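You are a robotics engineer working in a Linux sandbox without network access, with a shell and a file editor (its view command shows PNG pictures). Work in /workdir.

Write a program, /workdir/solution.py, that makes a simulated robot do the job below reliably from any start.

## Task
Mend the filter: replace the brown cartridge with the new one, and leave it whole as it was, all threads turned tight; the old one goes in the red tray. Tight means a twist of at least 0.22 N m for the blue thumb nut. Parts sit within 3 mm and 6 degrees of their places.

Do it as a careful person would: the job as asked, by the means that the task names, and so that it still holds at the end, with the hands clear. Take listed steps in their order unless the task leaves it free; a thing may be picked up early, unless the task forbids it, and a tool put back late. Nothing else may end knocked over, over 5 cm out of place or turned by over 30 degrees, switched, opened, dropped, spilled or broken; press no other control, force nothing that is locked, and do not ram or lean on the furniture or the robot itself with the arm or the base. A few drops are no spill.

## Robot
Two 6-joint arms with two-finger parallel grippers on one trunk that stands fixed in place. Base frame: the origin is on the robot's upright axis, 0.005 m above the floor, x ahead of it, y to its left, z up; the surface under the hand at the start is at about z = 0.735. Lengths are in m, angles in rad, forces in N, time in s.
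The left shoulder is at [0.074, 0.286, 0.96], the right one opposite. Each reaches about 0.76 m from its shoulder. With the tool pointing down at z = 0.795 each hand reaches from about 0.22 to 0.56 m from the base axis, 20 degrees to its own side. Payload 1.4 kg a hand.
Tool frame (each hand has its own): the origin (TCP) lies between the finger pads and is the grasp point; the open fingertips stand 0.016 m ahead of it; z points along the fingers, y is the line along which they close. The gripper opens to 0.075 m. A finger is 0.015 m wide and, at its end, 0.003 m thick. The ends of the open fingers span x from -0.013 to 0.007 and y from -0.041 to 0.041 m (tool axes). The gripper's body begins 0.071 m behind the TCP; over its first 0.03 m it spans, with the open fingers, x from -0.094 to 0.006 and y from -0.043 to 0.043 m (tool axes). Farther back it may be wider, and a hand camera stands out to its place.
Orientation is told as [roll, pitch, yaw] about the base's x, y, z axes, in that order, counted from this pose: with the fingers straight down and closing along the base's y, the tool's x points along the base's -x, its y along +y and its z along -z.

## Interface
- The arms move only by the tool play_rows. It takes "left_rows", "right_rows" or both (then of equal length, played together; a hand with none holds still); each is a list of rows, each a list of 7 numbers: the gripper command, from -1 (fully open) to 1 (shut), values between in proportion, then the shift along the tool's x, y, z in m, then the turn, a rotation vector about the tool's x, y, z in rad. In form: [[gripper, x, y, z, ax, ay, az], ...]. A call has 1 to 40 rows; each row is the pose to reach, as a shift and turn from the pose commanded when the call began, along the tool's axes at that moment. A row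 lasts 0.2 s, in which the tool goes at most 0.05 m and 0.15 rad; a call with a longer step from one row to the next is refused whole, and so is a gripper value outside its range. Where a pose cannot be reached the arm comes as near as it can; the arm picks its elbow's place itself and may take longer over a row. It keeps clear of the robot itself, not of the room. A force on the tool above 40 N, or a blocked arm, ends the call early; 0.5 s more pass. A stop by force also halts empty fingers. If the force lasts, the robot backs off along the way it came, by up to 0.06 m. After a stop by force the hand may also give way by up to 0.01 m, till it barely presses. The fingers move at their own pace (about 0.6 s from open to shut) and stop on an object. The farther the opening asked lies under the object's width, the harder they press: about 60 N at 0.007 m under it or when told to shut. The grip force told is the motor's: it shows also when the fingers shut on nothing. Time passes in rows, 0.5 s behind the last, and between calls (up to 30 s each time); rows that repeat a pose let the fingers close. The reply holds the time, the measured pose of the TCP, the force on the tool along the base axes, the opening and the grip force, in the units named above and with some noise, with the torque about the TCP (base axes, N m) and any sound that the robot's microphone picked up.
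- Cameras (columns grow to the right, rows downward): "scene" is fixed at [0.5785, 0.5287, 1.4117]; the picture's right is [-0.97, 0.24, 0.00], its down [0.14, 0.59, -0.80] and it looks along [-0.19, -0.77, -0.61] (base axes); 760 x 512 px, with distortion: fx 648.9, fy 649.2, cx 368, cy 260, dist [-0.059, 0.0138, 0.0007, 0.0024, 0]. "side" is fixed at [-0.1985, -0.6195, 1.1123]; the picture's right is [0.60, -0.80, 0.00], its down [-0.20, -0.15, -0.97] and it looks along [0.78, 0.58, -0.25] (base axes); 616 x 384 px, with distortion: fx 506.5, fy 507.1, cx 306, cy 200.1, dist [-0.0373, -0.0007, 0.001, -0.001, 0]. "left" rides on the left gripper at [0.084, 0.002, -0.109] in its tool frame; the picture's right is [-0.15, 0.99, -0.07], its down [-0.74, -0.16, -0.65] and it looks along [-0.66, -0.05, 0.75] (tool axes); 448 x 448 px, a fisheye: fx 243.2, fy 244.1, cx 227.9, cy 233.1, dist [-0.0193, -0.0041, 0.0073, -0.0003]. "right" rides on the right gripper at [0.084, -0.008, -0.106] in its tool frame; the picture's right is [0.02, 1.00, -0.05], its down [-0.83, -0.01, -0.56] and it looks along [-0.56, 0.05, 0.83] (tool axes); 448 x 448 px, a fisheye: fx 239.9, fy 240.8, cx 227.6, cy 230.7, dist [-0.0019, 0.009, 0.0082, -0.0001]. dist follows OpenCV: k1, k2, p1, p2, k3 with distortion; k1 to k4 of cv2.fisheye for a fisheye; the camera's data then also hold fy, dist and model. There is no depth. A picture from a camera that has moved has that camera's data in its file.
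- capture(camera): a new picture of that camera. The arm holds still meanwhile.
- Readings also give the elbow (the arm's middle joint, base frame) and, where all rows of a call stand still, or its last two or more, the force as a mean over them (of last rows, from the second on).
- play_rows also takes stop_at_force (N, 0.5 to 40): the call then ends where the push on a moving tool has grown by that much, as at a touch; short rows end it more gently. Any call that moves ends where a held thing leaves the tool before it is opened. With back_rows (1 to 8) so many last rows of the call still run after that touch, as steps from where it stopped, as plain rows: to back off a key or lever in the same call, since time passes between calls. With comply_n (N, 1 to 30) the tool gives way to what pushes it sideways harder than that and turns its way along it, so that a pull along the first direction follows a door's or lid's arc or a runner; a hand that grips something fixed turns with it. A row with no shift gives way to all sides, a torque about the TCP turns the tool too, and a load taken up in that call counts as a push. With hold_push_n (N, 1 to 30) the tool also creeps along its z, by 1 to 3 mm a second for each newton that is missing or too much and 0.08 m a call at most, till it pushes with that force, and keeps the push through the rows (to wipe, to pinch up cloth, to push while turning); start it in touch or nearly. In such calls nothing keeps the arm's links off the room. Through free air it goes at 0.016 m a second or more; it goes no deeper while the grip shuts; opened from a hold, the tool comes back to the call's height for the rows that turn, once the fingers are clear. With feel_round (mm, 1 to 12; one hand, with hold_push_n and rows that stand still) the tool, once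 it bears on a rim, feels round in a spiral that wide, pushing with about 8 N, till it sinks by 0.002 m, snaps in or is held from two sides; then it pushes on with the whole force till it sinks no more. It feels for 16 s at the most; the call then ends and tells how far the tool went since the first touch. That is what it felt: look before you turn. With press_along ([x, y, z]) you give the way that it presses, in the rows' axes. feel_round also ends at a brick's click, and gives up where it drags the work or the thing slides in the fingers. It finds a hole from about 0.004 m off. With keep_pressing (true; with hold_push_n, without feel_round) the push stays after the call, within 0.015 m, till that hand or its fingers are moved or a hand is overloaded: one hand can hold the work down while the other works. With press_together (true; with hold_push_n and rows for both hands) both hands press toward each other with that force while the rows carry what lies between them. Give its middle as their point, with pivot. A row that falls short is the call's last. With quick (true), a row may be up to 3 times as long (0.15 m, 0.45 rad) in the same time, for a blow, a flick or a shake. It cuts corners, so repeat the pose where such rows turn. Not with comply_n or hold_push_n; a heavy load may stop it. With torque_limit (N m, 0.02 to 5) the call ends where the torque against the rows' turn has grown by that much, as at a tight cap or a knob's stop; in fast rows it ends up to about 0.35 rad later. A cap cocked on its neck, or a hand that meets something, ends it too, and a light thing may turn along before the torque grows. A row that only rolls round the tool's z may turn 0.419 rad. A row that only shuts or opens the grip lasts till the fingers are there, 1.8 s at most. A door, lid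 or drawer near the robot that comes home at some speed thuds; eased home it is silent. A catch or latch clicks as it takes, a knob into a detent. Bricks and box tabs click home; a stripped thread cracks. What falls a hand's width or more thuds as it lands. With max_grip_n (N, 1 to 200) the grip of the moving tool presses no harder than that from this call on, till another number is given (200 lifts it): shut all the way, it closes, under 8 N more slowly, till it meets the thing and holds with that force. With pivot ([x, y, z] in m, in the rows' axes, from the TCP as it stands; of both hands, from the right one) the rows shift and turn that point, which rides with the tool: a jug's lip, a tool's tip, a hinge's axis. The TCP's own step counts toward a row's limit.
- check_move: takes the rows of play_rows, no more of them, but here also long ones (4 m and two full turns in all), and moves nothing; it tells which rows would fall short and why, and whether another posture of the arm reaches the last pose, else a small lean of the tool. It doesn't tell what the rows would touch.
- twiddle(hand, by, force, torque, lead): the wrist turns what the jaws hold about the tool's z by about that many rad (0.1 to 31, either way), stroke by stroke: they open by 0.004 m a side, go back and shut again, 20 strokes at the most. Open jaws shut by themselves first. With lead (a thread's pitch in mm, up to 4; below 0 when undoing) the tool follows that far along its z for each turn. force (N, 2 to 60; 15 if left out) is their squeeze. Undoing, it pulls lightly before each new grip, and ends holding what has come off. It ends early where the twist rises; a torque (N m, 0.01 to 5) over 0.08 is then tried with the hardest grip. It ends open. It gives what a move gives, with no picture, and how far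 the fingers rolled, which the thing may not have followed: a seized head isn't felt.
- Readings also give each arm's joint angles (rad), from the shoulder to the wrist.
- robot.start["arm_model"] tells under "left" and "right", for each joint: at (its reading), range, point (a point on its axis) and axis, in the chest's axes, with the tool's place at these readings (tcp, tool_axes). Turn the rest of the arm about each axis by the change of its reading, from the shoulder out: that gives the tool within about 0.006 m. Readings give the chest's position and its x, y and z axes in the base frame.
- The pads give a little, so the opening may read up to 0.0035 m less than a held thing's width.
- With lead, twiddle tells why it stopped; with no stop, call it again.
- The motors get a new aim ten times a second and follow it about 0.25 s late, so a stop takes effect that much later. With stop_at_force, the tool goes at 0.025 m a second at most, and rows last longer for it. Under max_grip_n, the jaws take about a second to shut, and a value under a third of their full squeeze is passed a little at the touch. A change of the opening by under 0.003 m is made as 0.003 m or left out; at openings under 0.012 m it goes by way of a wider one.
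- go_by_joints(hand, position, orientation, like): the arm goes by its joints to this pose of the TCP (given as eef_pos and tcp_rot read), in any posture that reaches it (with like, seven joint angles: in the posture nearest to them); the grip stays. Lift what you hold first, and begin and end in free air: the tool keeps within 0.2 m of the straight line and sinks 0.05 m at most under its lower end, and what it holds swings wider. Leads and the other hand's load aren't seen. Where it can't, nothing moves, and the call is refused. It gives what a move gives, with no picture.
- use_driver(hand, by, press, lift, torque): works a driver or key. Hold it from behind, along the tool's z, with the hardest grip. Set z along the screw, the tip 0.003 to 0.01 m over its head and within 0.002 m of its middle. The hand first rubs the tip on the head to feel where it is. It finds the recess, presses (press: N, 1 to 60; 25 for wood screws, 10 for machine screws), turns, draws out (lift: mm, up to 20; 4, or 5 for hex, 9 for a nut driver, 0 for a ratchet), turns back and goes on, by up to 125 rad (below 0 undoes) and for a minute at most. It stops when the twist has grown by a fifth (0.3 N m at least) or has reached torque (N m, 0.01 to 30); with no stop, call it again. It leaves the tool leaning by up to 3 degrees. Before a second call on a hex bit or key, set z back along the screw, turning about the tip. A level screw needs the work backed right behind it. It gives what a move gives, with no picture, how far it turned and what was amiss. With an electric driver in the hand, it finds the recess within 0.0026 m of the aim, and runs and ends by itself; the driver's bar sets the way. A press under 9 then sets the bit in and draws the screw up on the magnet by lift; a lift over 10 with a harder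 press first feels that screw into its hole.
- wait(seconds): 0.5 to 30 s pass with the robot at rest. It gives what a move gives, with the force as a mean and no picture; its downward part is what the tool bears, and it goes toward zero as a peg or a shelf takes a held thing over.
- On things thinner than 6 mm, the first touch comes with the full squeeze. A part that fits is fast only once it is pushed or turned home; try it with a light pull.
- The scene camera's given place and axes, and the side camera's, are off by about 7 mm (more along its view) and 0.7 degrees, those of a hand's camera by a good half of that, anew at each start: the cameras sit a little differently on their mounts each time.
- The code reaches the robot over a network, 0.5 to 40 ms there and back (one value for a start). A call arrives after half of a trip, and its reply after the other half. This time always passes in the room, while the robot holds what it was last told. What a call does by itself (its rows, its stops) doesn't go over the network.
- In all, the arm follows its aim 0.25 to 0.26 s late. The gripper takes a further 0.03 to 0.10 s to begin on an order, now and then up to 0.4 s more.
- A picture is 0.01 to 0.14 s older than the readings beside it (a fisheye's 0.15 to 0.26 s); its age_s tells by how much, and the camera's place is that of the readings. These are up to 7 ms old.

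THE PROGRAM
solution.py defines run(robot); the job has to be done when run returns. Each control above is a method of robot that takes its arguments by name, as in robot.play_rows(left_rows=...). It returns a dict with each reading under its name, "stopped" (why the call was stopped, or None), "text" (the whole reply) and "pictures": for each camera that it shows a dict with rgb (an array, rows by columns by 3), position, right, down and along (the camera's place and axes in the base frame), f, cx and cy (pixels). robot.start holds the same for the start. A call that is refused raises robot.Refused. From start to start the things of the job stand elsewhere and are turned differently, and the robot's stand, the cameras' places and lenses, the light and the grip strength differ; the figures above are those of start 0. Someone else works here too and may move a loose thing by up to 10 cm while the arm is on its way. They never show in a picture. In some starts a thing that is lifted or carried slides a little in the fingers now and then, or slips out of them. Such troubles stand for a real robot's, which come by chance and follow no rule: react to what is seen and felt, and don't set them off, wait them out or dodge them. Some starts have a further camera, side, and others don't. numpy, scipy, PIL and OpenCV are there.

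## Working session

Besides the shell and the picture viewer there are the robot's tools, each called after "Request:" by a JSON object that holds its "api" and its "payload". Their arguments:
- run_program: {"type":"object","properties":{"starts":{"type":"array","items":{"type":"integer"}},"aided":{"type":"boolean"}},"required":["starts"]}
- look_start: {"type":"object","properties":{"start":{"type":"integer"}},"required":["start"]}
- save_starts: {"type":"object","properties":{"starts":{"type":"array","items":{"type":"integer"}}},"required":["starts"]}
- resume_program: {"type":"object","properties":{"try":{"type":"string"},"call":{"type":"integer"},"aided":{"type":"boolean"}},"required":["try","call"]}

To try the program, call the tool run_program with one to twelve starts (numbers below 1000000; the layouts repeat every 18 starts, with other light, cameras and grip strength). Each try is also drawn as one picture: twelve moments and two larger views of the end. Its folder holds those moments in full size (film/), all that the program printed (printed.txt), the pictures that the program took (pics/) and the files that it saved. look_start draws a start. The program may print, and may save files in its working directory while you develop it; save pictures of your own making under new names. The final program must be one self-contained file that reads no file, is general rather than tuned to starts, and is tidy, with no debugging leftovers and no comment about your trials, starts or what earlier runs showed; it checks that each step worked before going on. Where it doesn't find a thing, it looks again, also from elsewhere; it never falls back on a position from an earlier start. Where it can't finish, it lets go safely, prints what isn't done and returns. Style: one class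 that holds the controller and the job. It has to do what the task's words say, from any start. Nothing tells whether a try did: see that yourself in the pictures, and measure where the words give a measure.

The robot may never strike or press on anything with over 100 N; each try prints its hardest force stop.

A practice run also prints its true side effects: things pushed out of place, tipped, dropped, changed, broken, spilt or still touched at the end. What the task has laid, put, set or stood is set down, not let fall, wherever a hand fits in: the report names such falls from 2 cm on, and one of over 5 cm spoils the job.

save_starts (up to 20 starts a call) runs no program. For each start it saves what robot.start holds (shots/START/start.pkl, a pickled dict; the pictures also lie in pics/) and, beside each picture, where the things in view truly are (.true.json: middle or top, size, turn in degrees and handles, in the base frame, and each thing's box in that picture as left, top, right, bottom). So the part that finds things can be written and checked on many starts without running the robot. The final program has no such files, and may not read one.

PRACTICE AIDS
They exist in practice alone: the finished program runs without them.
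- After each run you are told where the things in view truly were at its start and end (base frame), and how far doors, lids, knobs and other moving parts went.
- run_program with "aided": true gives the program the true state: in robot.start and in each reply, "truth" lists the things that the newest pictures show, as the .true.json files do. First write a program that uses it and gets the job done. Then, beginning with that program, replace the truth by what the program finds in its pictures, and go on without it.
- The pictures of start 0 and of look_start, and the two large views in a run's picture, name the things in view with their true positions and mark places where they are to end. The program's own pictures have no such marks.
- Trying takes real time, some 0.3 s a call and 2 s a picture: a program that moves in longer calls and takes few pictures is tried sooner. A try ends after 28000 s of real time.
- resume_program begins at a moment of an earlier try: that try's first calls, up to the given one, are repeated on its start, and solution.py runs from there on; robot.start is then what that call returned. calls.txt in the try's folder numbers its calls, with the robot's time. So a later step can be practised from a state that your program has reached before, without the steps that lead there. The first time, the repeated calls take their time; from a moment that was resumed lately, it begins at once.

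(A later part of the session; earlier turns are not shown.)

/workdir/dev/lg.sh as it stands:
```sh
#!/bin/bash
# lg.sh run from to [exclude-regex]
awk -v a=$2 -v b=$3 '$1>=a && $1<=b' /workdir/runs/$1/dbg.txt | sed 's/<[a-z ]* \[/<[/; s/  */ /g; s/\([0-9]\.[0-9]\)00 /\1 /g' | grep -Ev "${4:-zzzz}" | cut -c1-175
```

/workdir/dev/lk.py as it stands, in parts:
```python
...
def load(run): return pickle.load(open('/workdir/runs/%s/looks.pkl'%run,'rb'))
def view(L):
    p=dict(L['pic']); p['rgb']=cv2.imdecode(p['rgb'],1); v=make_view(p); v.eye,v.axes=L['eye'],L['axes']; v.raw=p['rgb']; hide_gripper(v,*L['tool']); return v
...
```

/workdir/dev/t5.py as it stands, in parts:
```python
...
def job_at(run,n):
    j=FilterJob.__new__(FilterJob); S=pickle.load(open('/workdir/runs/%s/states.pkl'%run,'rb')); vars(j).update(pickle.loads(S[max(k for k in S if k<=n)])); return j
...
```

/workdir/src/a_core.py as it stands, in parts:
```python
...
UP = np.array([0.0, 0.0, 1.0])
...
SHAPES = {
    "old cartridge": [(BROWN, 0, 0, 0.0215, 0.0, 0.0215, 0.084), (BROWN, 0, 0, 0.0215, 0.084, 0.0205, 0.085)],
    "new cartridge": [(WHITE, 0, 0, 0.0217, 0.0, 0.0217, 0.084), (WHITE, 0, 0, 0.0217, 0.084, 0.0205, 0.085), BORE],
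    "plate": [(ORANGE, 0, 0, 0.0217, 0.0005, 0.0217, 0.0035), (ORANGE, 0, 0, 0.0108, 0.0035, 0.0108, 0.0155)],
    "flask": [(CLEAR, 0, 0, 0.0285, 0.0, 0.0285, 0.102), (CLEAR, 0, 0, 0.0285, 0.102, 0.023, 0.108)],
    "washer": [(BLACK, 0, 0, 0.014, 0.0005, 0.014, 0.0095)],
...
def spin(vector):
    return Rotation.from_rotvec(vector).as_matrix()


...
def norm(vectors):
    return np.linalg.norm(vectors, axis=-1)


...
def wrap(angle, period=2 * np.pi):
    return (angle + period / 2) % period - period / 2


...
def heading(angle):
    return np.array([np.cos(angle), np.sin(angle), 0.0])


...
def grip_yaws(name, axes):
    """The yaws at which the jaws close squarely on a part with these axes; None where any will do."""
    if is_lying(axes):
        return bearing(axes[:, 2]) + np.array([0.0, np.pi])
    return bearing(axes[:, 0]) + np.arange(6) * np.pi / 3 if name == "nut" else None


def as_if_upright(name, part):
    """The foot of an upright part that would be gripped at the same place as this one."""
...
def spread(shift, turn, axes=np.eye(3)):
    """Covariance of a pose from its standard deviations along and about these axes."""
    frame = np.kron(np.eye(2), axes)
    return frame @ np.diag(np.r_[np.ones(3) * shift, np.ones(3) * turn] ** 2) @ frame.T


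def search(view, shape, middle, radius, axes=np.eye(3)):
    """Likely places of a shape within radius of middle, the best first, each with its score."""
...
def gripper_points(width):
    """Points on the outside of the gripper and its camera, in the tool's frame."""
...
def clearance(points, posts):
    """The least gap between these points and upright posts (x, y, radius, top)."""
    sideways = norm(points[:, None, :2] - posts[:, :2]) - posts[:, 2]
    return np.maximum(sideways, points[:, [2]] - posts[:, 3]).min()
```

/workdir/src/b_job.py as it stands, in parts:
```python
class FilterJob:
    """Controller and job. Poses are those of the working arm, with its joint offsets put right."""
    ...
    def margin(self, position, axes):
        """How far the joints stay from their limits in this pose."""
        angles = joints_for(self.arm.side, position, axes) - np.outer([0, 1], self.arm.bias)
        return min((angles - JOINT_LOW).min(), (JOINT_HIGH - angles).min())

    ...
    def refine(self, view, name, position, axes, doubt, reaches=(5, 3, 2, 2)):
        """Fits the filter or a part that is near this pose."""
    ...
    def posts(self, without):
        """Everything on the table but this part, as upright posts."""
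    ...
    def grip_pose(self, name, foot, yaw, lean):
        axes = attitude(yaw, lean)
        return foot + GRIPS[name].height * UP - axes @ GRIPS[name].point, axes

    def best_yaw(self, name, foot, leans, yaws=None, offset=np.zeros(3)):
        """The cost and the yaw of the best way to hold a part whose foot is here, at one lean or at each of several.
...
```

View /workdir/pics/o.png

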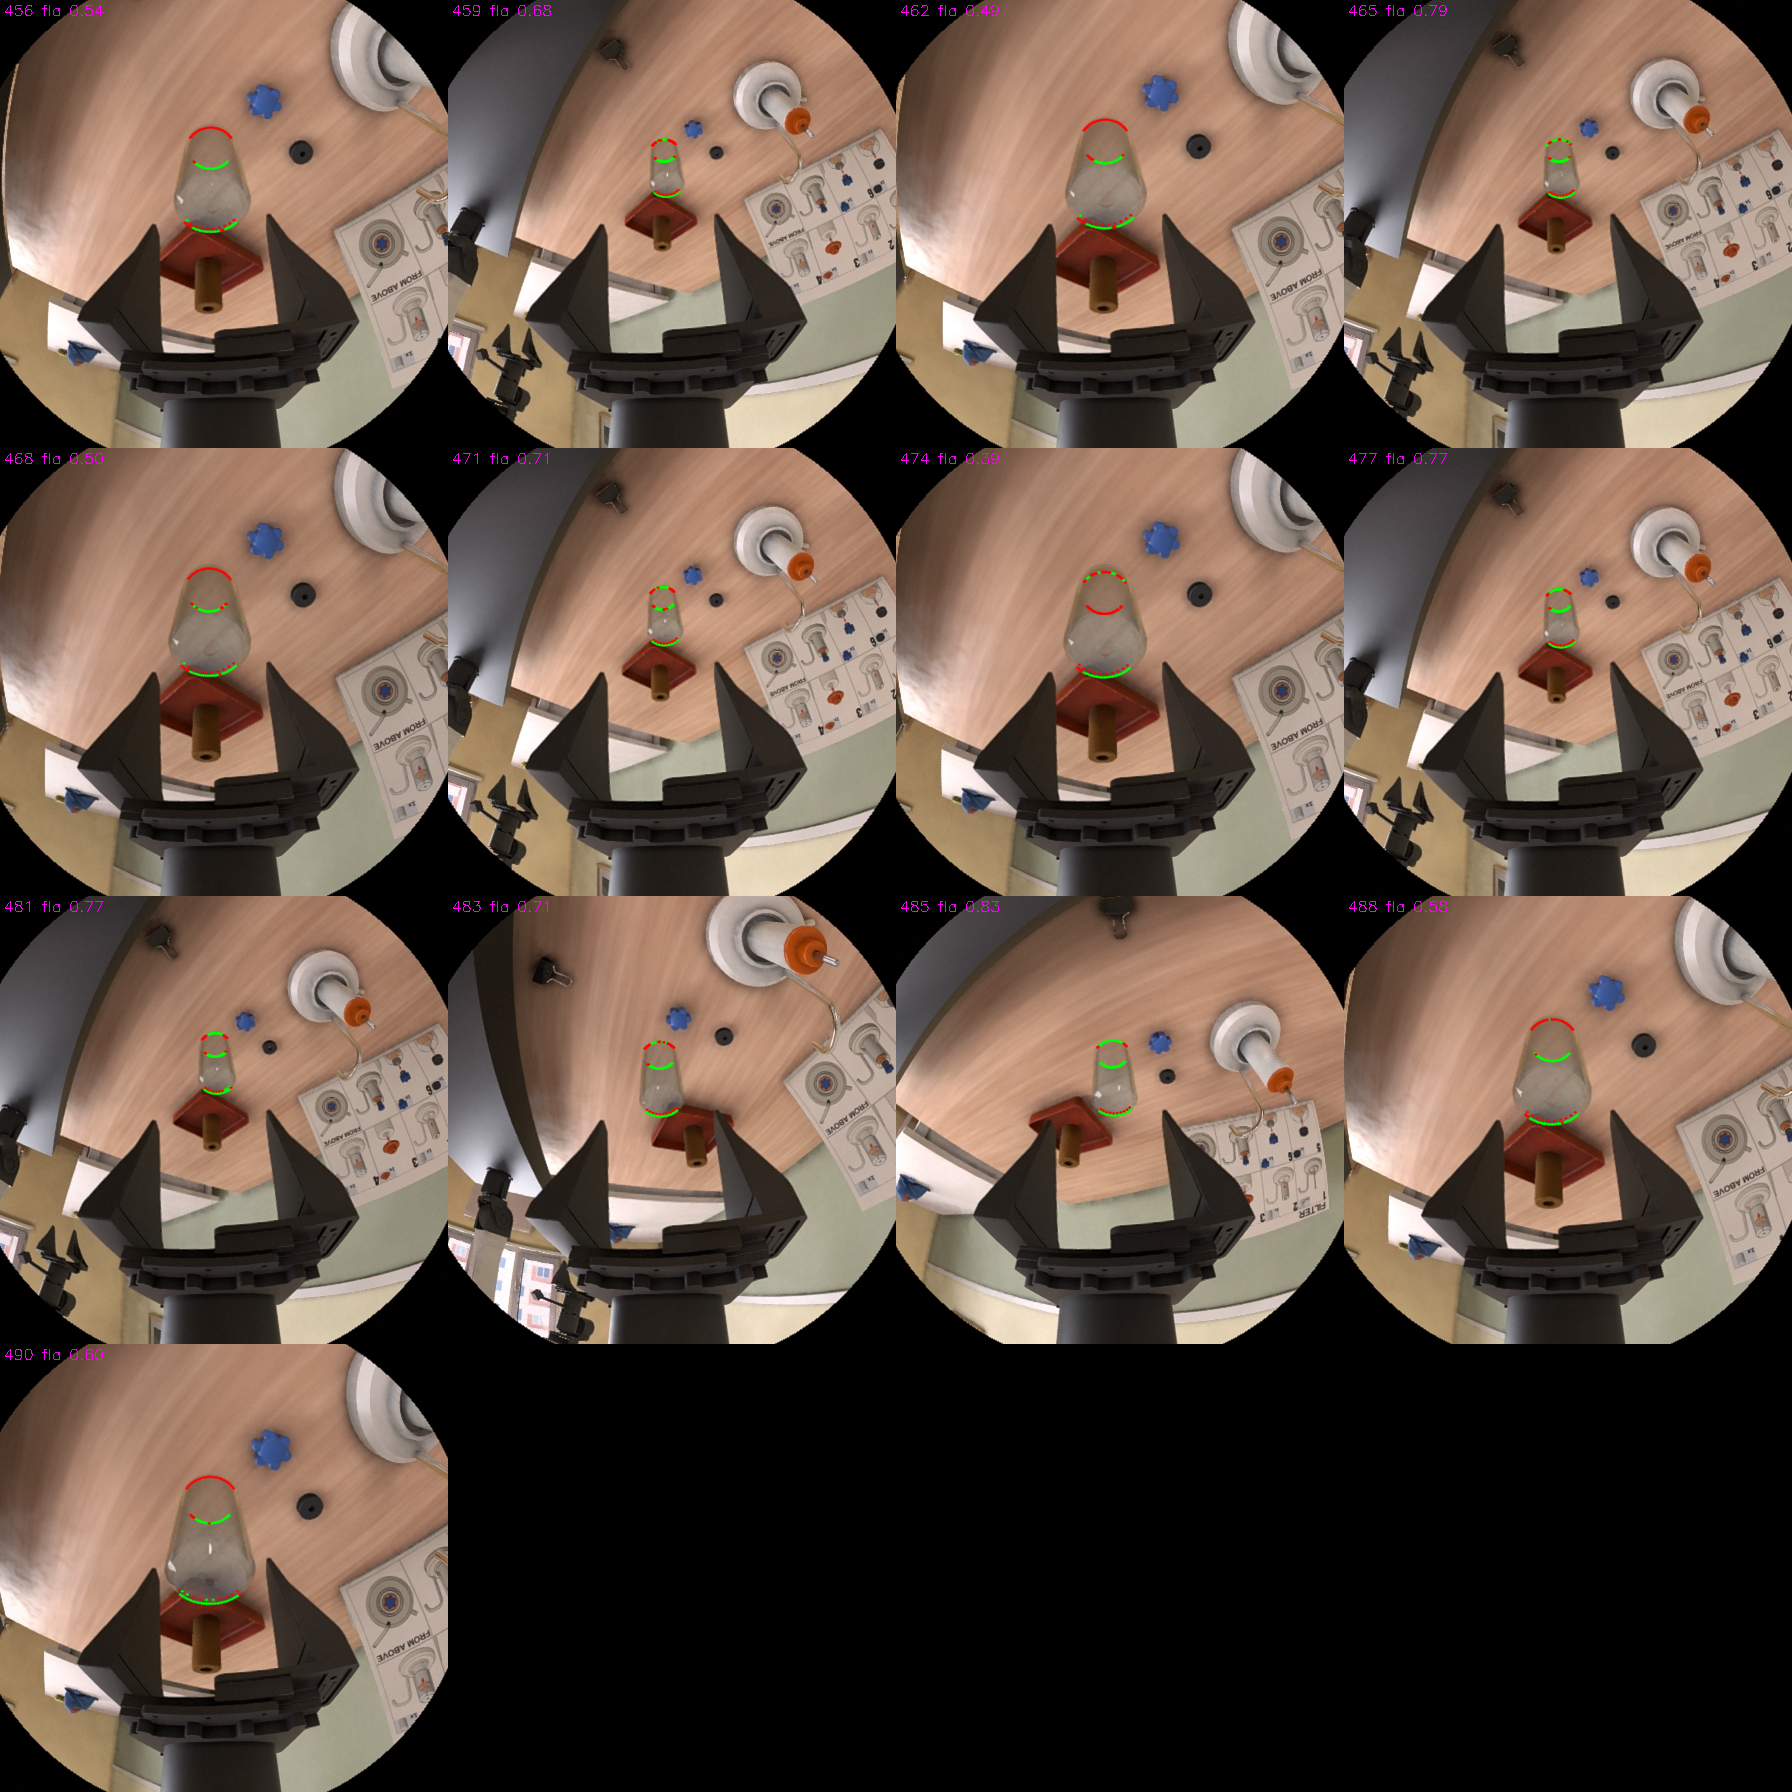

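```bash
cd /workdir && cat dev/lk.py dev/t5.py; ls dev; python3 - <<'E'
import pickle,cv2,numpy as np
L=pickle.load(open('runs/022_start28/looks.pkl','rb'))
ims=[]
for l in L:
    if l['n'] in (456,474,490,492):
        im=cv2.imdecode(l['pic']['rgb'],1)[...,::-1]
        c=cv2.resize(im[105:285,155:265],None,fx=4,fy=4,interpolation=cv2.INTER_CUBIC)
        f=max([f for n,f in l['fits'] if n=='flask' and 'pixels' in f],key=lambda f:f['quality'])
        c=np.ascontiguousarray(c)
        for p,m in zip(f['pixels'],f['matched']):
            cv2.circle(c,tuple(((p-[155,105]+.5)*4-.5).round().astype(int)),1,(0,255,0) if m else (0,0,255),-1)
        ims.append(c)
cv2.imwrite('pics/o.png',np.hstack(ims))
E
```

```text
# lk.py run cols scale crop|- n1 n2 ... (or a:b)
import sys,pickle; sys.path[:0]=['/workdir/dev','/workdir/src']
from vis import Draw,tile
from a_core import *
def load(run): return pickle.load(open('/workdir/runs/%s/looks.pkl'%run,'rb'))
def view(L):
    p=dict(L['pic']); p['rgb']=cv2.imdecode(p['rgb'],1); v=make_view(p); v.eye,v.axes=L['eye'],L['axes']; v.raw=p['rgb']; hide_gripper(v,*L['tool']); return v
def draw(L,box,sc,fits=True):
    d=Draw(cv2.imdecode(L['pic']['rgb'],1),box,sc); best={}
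    for n,f in L['fits']:
        if 'pixels' in f and f['quality']>=best.get(n,{'quality':-1})['quality']: best[n]=f
    for n,f in best.items() if fits else ():
        d.pts(f['pixels'][f['matched']],r=0.8); d.pts(f['pixels'][~f['matched']],(0,0,255),r=0.8)
    cv2.putText(d.im,'%d '%L['n']+' '.join('%s %.2f'%(n[:3],f['quality']) for n,f in best.items()),(3,15),0,0.5,(255,0,255),1); return d.im
if __name__=='__main__':
    Ls=load(sys.argv[1]); box=(0,0,448,448) if sys.argv[4]=='-' else tuple(map(int,sys.argv[4].split(',')))
    sel=[]
    for a in sys.argv[5:]:
        raw=a.endswith('r'); a=a.rstrip('r')
        lo,hi=(map(int,a.split(':')) if ':' in a else (int(a),int(a))); sel+=[(L,not raw) for L in Ls if lo<=L['n']<=hi]
    tile([draw(L,box,float(sys.argv[3]),f) for L,f in sel],int(sys.argv[2]),'/workdir/pics/o.png')
import pickle,sys
exec(open('/workdir/src/a_core.py').read()+open('/workdir/src/b_job.py').read())
def job_at(run,n):
    j=FilterJob.__new__(FilterJob); S=pickle.load(open('/workdir/runs/%s/states.pkl'%run,'rb')); vars(j).update(pickle.loads(S[max(k for k in S if k<=n)])); return j
if __name__=='__main__':
    j=job_at('019_start17',482); name='flask'
    part = SimpleNamespace(position=j.places[name], axes=j.fallen[name]); foot=as_if_upright(name,part)
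    for yaw,(a,b) in zip(grip_yaws(name,part.axes),QUARTER_TURNS[True]):
        for l in (a,0):
            p,ax=j.grip_pose(name,foot,yaw,l); hand=p+gripper_points(0.075)@ax.T
            print(yaw,l,j.best_yaw(name,foot,l,np.array([yaw])),j.margin(p,ax),j.margin(p+0.03*UP,ax),clearance(hand,j.posts(name)),hand[:,0].min())
    print(j.best_yaw(name,np.array([.283,.4775,.727]),-0.61),j.facing(foot),j.spout)
a1.py
a2.py
a3.py
a4.py
a5.py
a6.py
a7.py
a8.py
a9.py
base.py
build.sh
ed.py
fit.py
kin.py
lg.sh
lk.py
mont.py
poses.pkl
slide.py
stops.py
sum.py
t1.py
t10.py
t2.py
t3.py
t4.py
t5.py
t6.py
t7.py
t8.py
t9.py
tail.py
th.sh
tq.sh
v2.py
vis.py
x1.py
x2.py
x3.py
x4.py
x5.py
x6.py
```

View /workdir/pics/o.png

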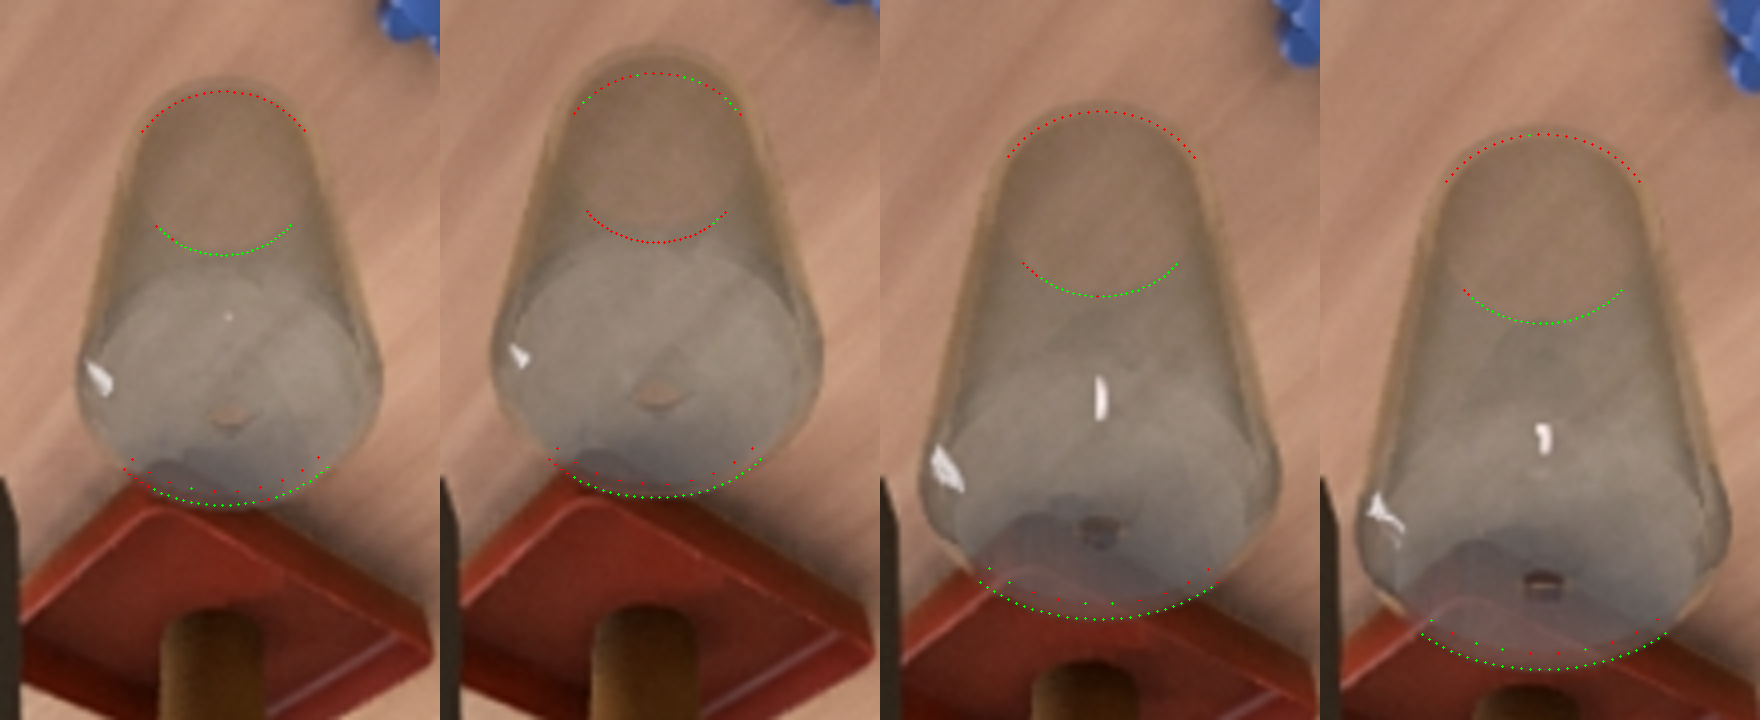

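```bash
cd /workdir && nproc && cat > dev/t11.py <<'E'
import sys,glob,os,pickle; sys.path[:0]=['/workdir/dev']
from t5 import *
import lk
from multiprocessing import Pool
cv2.setNumThreads(1)
def best(j,v,mid,rad):
    doubt = spread([0.01, 0.01, 0.003 + 0.007 / 4], [0.007, 0.007, 0.001]); o=[]
    for p,s in search(v,SHAPES['flask'],mid,rad)[:3]:
        if s>0.2:
            f=j.refine(v,'flask',p,np.eye(3),doubt); o.append((f.quality,s,f.position))
    return o
def one(run):
    j=FilterJob.__new__(FilterJob); out=[]; rng=np.random.default_rng(0)
    for L in lk.load(run):
        t=L['truth'].get('flask')
        if 'flask' in L['places'] and not L['held'] and any(n=='flask' for n,f in L['fits']) and t and t['tilt']<5:
            v=lk.view(L); k=L['places']['flask']
            if norm(k[:2]-t['centre'][:2])>0.025: continue
            for q,s,p in best(j,v,k,0.02)[:1]: out.append((run,L['n'],'T',q,s,p-k,v.eye[2]-k[2]))
            for _ in range(3):
                m=k+rng.uniform(0.045,0.12)*heading(rng.uniform(0,6.3))
                for q,s,p in best(j,v,m,0.02)[:1]: out.append((run,L['n'],'F',q,s,p-k,v.eye[2]-k[2]))
    return out
if __name__=='__main__':
    runs=[os.path.basename(r) for r in sorted(glob.glob('/workdir/runs/01[4-7]_*')+glob.glob('/workdir/runs/02[12]_*')) if os.path.exists(r+'/looks.pkl')]
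    R=sum(Pool(4).map(one,runs),[]); pickle.dump(R,open('/tmp/fl.pkl','wb'))
    for k in 'TF':
        a=np.array([r[3:5] for r in R if r[2]==k]); print(k,len(a),np.percentile(a,[0,1,5,50,95,99,100],axis=0).T.round(2),np.percentile(a.sum(1),[0,1,5,50,95,99,100]).round(2))
    for r in sorted([r for r in R if r[2]=='T'],key=lambda r:r[3]+r[4])[:14]: print(r[:3],'%.2f %.2f'%r[3:5],(r[5]*1000).round(1),'%.2f'%r[6])
    for r in sorted([r for r in R if r[2]=='F'],key=lambda r:-r[3]-r[4])[:14]: print(r[:3],'%.2f %.2f'%r[3:5],(r[5]*1000).round(1),'%.2f'%r[6])
E
time OMP_NUM_THREADS=1 python3 dev/t11.py
```

```text
2
T 281 [[0.39 0.52 0.59 0.78 0.92 0.94 0.96]
 [0.33 0.36 0.54 0.72 0.95 0.98 1.  ]] [0.9  0.93 1.15 1.51 1.83 1.86 1.91]
F 240 [[0.06 0.1  0.12 0.25 0.41 0.49 0.87]
 [0.2  0.2  0.2  0.26 0.41 0.49 0.85]] [0.31 0.33 0.36 0.53 0.76 0.86 1.72]
('016_start7', 479, 'T') 0.57 0.33 [-0.7  0.4  0.5] 0.17
('016_start7', 481, 'T') 0.56 0.35 [ 0.6 -0.3  0.6] 0.17
('016_start7', 483, 'T') 0.56 0.36 [0.  0.7 0.5] 0.17
('017_start12', 262, 'T') 0.58 0.35 [-4.8  2.3 -9.8] 0.20
('022_start28', 474, 'T') 0.39 0.56 [-3.3  0.5 -1.1] 0.23
('017_start22', 397, 'T') 0.55 0.42 [ 3.7 -3.  -8.1] 0.37
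('022_start28', 462, 'T') 0.49 0.55 [-5.3  3.3  1.2] 0.23
('022_start28', 468, 'T') 0.50 0.55 [-7.4  5.4  5.2] 0.23
('022_start28', 456, 'T') 0.54 0.51 [ 1.2 -2.2 -4.8] 0.23
('022_start28', 219, 'T') 0.56 0.51 [ 2.4 -4.3 -2.9] 0.21
('017_start22', 394, 'T') 0.52 0.55 [ 1.  -0.  -2.2] 0.23
('014_start0', 520, 'T') 0.61 0.51 [-0.2 -0.9  0.7] 0.16
('017_start22', 404, 'T') 0.59 0.54 [1.5 1.7 4.2] 0.23
('022_start28', 488, 'T') 0.58 0.56 [-2.3 -1.2 -2.4] 0.23
('021_start31', 667, 'F') 0.87 0.85 [ 14.1 -25.7   0.6] 0.22
('022_start36', 602, 'F') 0.32 0.56 [56.5 23.8  2.7] 0.30
('017_start23', 298, 'F') 0.42 0.46 [118.9 -62.5  -4.8] 0.19
('022_start36', 600, 'F') 0.35 0.49 [95.2 60.   7.3] 0.31
('017_start23', 501, 'F') 0.43 0.40 [ -2.8 -33.4  -3.5] 0.15
('021_start31', 783, 'F') 0.32 0.49 [  7.6 -80.3  -8.7] 0.29
('022_start36', 598, 'F') 0.32 0.45 [-31.9  88.    5.7] 0.37
('017_start23', 499, 'F') 0.54 0.23 [106.3 -31.7   0.5] 0.16
('017_start16', 401, 'F') 0.43 0.35 [119.2  13.   -3.9] 0.24
('016_start9', 513, 'F') 0.40 0.37 [47.9 10.7  1.2] 0.18
('021_start26', 530, 'F') 0.34 0.43 [73.1 25.1 -0.9] 0.20
('017_start17', 242, 'F') 0.31 0.45 [113.5 -42.1  -1.7] 0.22
('021_start31', 783, 'F') 0.32 0.43 [  8.7 -80.1  -9.4] 0.29
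('016_start2', 459, 'F') 0.51 0.24 [132.1  39.6  -4.1] 0.21
real	0m15.321s
user	0m25.160s
sys	0m2.612s
```

```bash
cd /workdir && dev/lg.sh 022_start18 640 658 'at_rod|spot' | cut -c1-130; dev/lg.sh 022_start18 304 316 'at_rod|spot'| cut -c1-150; dev/lg.sh 022_start32 775 788 'at_rod|spot'| cut -c1-170
```

```text
641 700 .play 5 [466.0 -18.6 905.3] w 36.0 F [0.4, 0.1, 0.7] Mz 0.020
642 700 > lower [466.0 -18.7 907.6] M 0.037
643 701 .play 1 [465.2 -20.4 898.9] miss [-0.8 -1.8 -6.7] [-0.4 0.4 -0.3] w 36.0 F [-2.1, -0.8, -1.0] Mz -0.030
644 701 .play 1 [464.3 -19.2 899.1] miss [-1.7 -0.5 -4.5] [-0.4 0.4 -0.2] w 36.0 F [0.4, -0.6, -1.2] Mz -0.010
645 702 .play 1 [468.8 -16.8 899.5] miss [2.8 1.9 -2.0] [0.3 -0.5 -0.2] w 36.0 F [2.5, 0.4, 1.2] Mz 0.010
646 703 .play 1 [467.6 -17.5 898.8] miss [1.6 1.2 -0.8] [0.2 -0.3 -0.2] w 36.0 F [2.5, 0.8, 1.3] Mz 0.000
647 704 .play 1 [466.4 -18.7 896.9] miss [0.4 0.0 -0.7] [-0.1 0.0 -0.3] w 36.0 F [1.0, 0.3, -0.3] Mz 0.040
648 704 .play 1 [464.6 -19.6 893.8] miss [-1.4 -0.9 -1.8] [-0.4 0.3 -0.2] w 36.0 F [1.5, 0.4, 0.1] Mz -0.020
649 705 .play 1 [465.1 -20.5 889.8] miss [-0.9 -1.8 -3.8] [-0.2 0.3 -0.2] w 36.0 F [3.6, 1.9, 1.3] Mz 0.020
650 706 .play 1 [465.2 -18.8 889.6] miss [-0.8 -0.1 -2.0] [-0.1 0.0 -0.2] w 36.0 F [0.5, 1.2, -0.2] Mz 0.020
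651 706 .play 1 [465.3 -18.8 889.5] miss [-0.7 -0.1 -0.1] [-0.1 0.0 -0.2] w 36.0 F [-1.1, -0.9, 0.2] Mz -0.010
652 707 .play 1 [467.4 -17.6 887.9] miss [1.3 1.1 0.3] [0.3 -0.5 -0.2] w 36.0 F [1.8, 0.1, 1.1] Mz -0.030
653 708 .play 1 [465.6 -19.1 883.4] miss [-0.5 -0.4 -2.1] [0.0 -0.2 -0.3] w 36.0 F [-3.0, -2.3, -1.0] Mz 0.010
654 709 .play 1 [465.3 -18.7 883.5] miss [-0.8 0.0 -0.0] [0.0 -0.2 -0.2] w 36.0 F [0.1, -0.5, -0.1] Mz 0.020
655 710 .play 1 [465.4 -18.8 883.4] miss [-0.7 -0.1 1.9] [0.0 -0.2 -0.2] w 36.0 F [-1.3, -1.8, -0.7] Mz 0.020
656 710 .play 1 [466.7 -18.5 883.5] miss [0.6 0.2 3.9] [0.2 -0.4 -0.2] w 36.0 F [-1.3, -1.5, 0.5] Mz 0.000
657 711 .play 1 [467.5 -17.6 883.7] miss [1.4 1.1 6.1] [0.3 -0.6 -0.1] w 36.0 F [0.4, 0.7, 0.7] Mz 0.010
657 711 < lower True
657 711 FELT 143.141
658 713 .play 6 [467.6 -17.9 898.8] w 36.0 F [0.1, -0.8, -0.9] Mz 0.020
658 713 ! mount RuntimeError('the flask does not sit down in its place')
658 713 > recover flask
658 713 > set_jaws 0.075
304 344 .play 7 [464.0 -17.0 945.6] w 38.8 F [-5.0, -4.0, -3.1] Mz 0.010
305 345 .play 4 [463.4 -15.7 918.0] w 38.8 F [0.3, -0.1, 0.7] Mz 0.000
305 345 > close_on plate 0.612 0.262 (0.022 0.008 0.000)
306 345 sight plate p=[469.0 -14.7 833.9] q=0.907 r=0.0 tilt[-0.1 0.2] <[0.46, -0.022] z[0.846, 0.862] y-113.0 t0>
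307 347 .play 6 [466.3 -16.5 878.5] w 38.8 F [0.3, -0.3, 0.9] Mz -0.030
308 347 sight plate p=[468.8 -17.1 834.2] q=0.956 r=0.0 tilt[0.2 0.0] <[0.46, -0.022] z[0.846, 0.862] y-113.0 t0>
309 348 .play 4 [464.2 -20.1 862.6] w 38.8 F [-2.0, -1.6, 0.2] Mz -0.030
310 348 sight plate p=[468.2 -17.1 834.8] q=0.949 r=0.0 tilt[0.1 0.0] <[0.46, -0.022] z[0.846, 0.862] y-113.0 t0>
311 350 .play 4 [464.7 -20.0 858.6] w 38.8 F [0.1, 0.0, 1.3] Mz 0.020
312 350 sight plate p=[468.0 -16.9 835.1] q=0.931 r=0.001 tilt[0.2 0.0] <[0.46, -0.022] z[0.846, 0.862] y-113.0 t0>
312 350 > set_jaws 0.0 30
313 352 .play 2 [464.4 -18.6 858.7] w 20.3 F [1.3, 0.1, 2.6] Mz -0.040
313 352 < close_on True
313 352 > lift
314 352 STOPPED stopped in row 2 (right hand): the force on the tool passed its limit at 40 N (the readings are from after the stop); the commanded po
314 352 .play 11 [464.3 -19.2 859.4] w 20.3 F [-1.0, -0.8, 0.1] Mz -0.020
315 354 .play 5 [464.3 -19.2 859.3] w 20.3 F [-0.6, 0.6, -0.4] Mz -0.010
315 354 ! lift RuntimeError('the arm met something on its way')
315 354 ! take RuntimeError('the arm met something on its way')
315 354 > recover plate
315 354 > lift
316 357 .play 11 [464.2 -20.1 909.4] w 20.3 F [-2.5, -1.6, -1.1] Mz 0.030
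316 357 > stand [580.2 -182.4 721.9] 0.222
775 853 SEEK nut [435.5 -126.2 744.1] [-0.0 0.0 -100.0] <[0.425, -0.127] z[0.732, 0.758] y-93.0 t180>
775 853 > turn_over nut
776 858 .play 12 [435.5 -130.6 936.5] w 51.3 F [-1.7, 0.4, 0.1] Mz -0.030
777 860 .play 7 [438.3 -127.7 808.1] w 51.3 F [0.2, 0.0, 0.2] Mz 0.040
777 860 > close_on nut 1.515 0.760 (0.045 0.025 0.012 0.000)
778 860 sight nut p=[428.6 -125.0 749.5] q=0.882 s=0.828 tilt[-0.1 0.1] <[0.425, -0.127] z[0.732, 0.758] y-93.0 t180>
779 861 .play 5 [427.4 -128.8 785.8] w 51.3 F [-0.6, 0.3, 0.6] Mz 0.010
780 861 sight nut p=[428.0 -123.9 750.4] q=0.891 s=0.899 tilt[-0.1 0.1] <[0.425, -0.127] z[0.732, 0.758] y-93.0 t180>
781 863 .play 5 [428.0 -126.3 766.2] w 51.3 F [0.5, -0.3, 0.6] Mz 0.070
782 863 sight nut p=[427.7 -125.3 752.3] q=0.777 s=0.811 tilt[0.1 0.1] <[0.425, -0.127] z[0.732, 0.758] y-93.0 t180>
783 864 .play 4 [428.4 -127.7 761.5] w 51.3 F [-1.9, -0.7, 6.3] Mz -0.040
784 866 .play 5 [428.1 -127.5 760.2] w 51.0 F [-6.2, -5.3, 15.4] Mz -0.100
785 868 .play 5 [428.6 -127.5 759.3] w 50.7 F [-11.3, -10.5, 26.6] Mz -0.220
786 869 .play 5 [427.2 -127.8 755.2] w 50.3 F [-13.9, -12.1, 32.8] Mz -0.250
787 870 STOPPED stopped in row 2 (right hand): the force on the tool passed its limit at 42 N (the readings are from after the stop); the commanded pose is now the measur
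787 870 .play 4 [420.1 -125.9 762.0] w 51.3 F [-0.4, -0.7, 1.7] Mz 0.040
788 872 .play 5 [420.9 -126.4 761.8] w 51.3 F [-1.2, -1.2, 3.0] Mz 0.000
788 872 ! close_on RuntimeError('the arm met something on its way')
788 872 ! turn_over RuntimeError('the arm met something on its way')
788 872 ! recover RuntimeError('the arm met something on its way')
788 872 > recover nut
788 872 > set_jaws 0.048
```

```bash
cd /workdir && cat > dev/t12.py <<'E'
import sys; sys.path[:0]=['/workdir/dev']
from t5 import *
j=job_at('022_start32',775); name='nut'; print(j.places,j.fallen,j.spout)
if name not in j.fallen:
    j.places[name]=np.array([.4355,-.1262,.7441]); j.fallen[name]=spin(1.515*UP)@spin([0,np.pi,0])
part = SimpleNamespace(position=j.places[name], axes=j.fallen[name]); foot=as_if_upright(name,part)
for yaw in grip_yaws(name,part.axes):
    for l in (-0.64,0,0.4,0.6,0.76):
        p,ax=j.grip_pose(name,foot,yaw,l); hand=p+gripper_points(0.048)@ax.T
        print(np.round([np.degrees(wrap(yaw)),l,j.best_yaw(name,foot,l,np.array([yaw]))[0],j.margin(p,ax),j.margin(p+0.03*UP,ax),clearance(hand,j.posts(name)),hand[:,2].min()-j.places['filter'][2]],3))
E
python3 dev/t12.py; python3 dev/lk.py 022_start32 4 1 - 768:782 >/dev/null
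```

```text
{'filter': array([ 0.47526412, -0.05919461,  0.72288616]), 'tray': array([ 0.33683987, -0.51056661,  0.72188423]), 'old cartridge': array([ 0.33806259, -0.50967358,  0.73246722]), 'nut': array([ 0.40482046, -0.1941024 ,  0.72288616])} {} 5.201081170943102
[-9.3197e+01 -6.4000e-01  1.2342e+01  2.6800e-01  2.6800e-01 -1.1000e-02
 -1.0000e-03]
[-9.3197e+01  0.0000e+00  1.4568e+01  7.3000e-02  7.3000e-02 -1.4000e-02
 -1.0000e-03]
[-9.3197e+01  4.0000e-01  2.4627e+01 -1.1400e-01 -1.1400e-01 -1.4000e-02
 -4.0000e-03]
[-9.3197e+01  6.0000e-01  3.8006e+01 -2.3400e-01 -2.3400e-01 -2.2000e-02
 -4.0000e-03]
[-9.3197e+01  7.6000e-01  4.6165e+01 -3.4600e-01 -3.4600e-01 -2.4000e-02
 -4.0000e-03]
[-3.3197e+01 -6.4000e-01  3.0288e+01 -1.6500e-01 -1.7400e-01 -1.7000e-02
 -1.0000e-03]
[-3.3197e+01  0.0000e+00  1.5786e+01  7.6900e-01  6.8900e-01 -1.7000e-02
 -1.0000e-03]
[-3.3197e+01  4.0000e-01  1.6074e+01  1.0040e+00  1.0040e+00 -1.7000e-02
 -4.0000e-03]
[-3.3197e+01  6.0000e-01  1.6104e+01  9.5900e-01  9.5900e-01 -1.7000e-02
 -4.0000e-03]
[-3.3197e+01  7.6000e-01  1.6307e+01  8.0000e-01  8.0000e-01 -1.8000e-02
 -4.0000e-03]
[ 2.6803e+01 -6.4000e-01  5.4284e+01 -3.7600e-01 -4.2900e-01 -2.8000e-02
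 -1.0000e-03]
[ 2.6803e+01  0.0000e+00  2.1808e+01  7.0500e-01  6.2800e-01 -2.6000e-02
 -1.0000e-03]
[ 2.6803e+01  4.0000e-01  1.7468e+01  1.0960e+00  1.1090e+00 -2.0000e-02
 -4.0000e-03]
[ 2.6803e+01  6.0000e-01  1.0949e+01  8.6600e-01  8.7300e-01 -1.0000e-02
 -4.0000e-03]
[ 2.6803e+01  7.6000e-01  1.1169e+01  7.1200e-01  7.0900e-01 -1.0000e-02
 -4.0000e-03]
[ 8.6803e+01 -6.4000e-01  2.9125e+01 -7.0000e-03 -4.6000e-02 -2.8000e-02
 -1.0000e-03]
[ 8.6803e+01  0.0000e+00  2.2844e+01  7.7600e-01  6.9700e-01 -2.7000e-02
 -1.0000e-03]
[ 8.6803e+01  4.0000e-01  1.6056e+01  9.5100e-01  9.5100e-01 -1.7000e-02
 -4.0000e-03]
[ 8.6803e+01  6.0000e-01  9.7020e+00  9.0600e-01  9.0600e-01 -7.0000e-03
 -4.0000e-03]
[ 8.6803e+01  7.6000e-01  1.0061e+01  7.5400e-01  7.5400e-01 -8.0000e-03
 -4.0000e-03]
[ 1.46803e+02 -6.40000e-01  1.64200e+01  1.98000e-01  1.98000e-01
 -1.70000e-02 -1.00000e-03]
[ 1.46803e+02  0.00000e+00  1.77800e+01  2.20000e-02  2.20000e-02
 -1.70000e-02 -1.00000e-03]
[ 1.46803e+02  4.00000e-01  2.97370e+01 -1.62000e-01 -1.62000e-01
 -1.70000e-02 -4.00000e-03]
[ 1.46803e+02  6.00000e-01  3.73640e+01 -2.79000e-01 -2.79000e-01
 -1.70000e-02 -4.00000e-03]
[ 1.46803e+02  7.60000e-01  4.43580e+01 -3.87000e-01 -3.87000e-01
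 -1.70000e-02 -4.00000e-03]
[-1.53197e+02 -6.40000e-01  8.60400e+01 -1.06100e+00 -1.06100e+00
 -1.30000e-02 -1.00000e-03]
[-1.53197e+02  0.00000e+00  8.29040e+01 -1.06400e+00 -1.06400e+00
 -8.00000e-03 -1.00000e-03]
[-1.53197e+02  4.00000e-01  8.56390e+01 -1.07200e+00 -1.07200e+00
 -1.10000e-02 -4.00000e-03]
[-1.53197e+02  6.00000e-01  9.31650e+01 -1.07700e+00 -1.07700e+00
 -2.20000e-02 -4.00000e-03]
[-1.53197e+02  7.60000e-01  9.18720e+01 -1.08100e+00 -1.08100e+00
 -2.00000e-02 -4.00000e-03]
```

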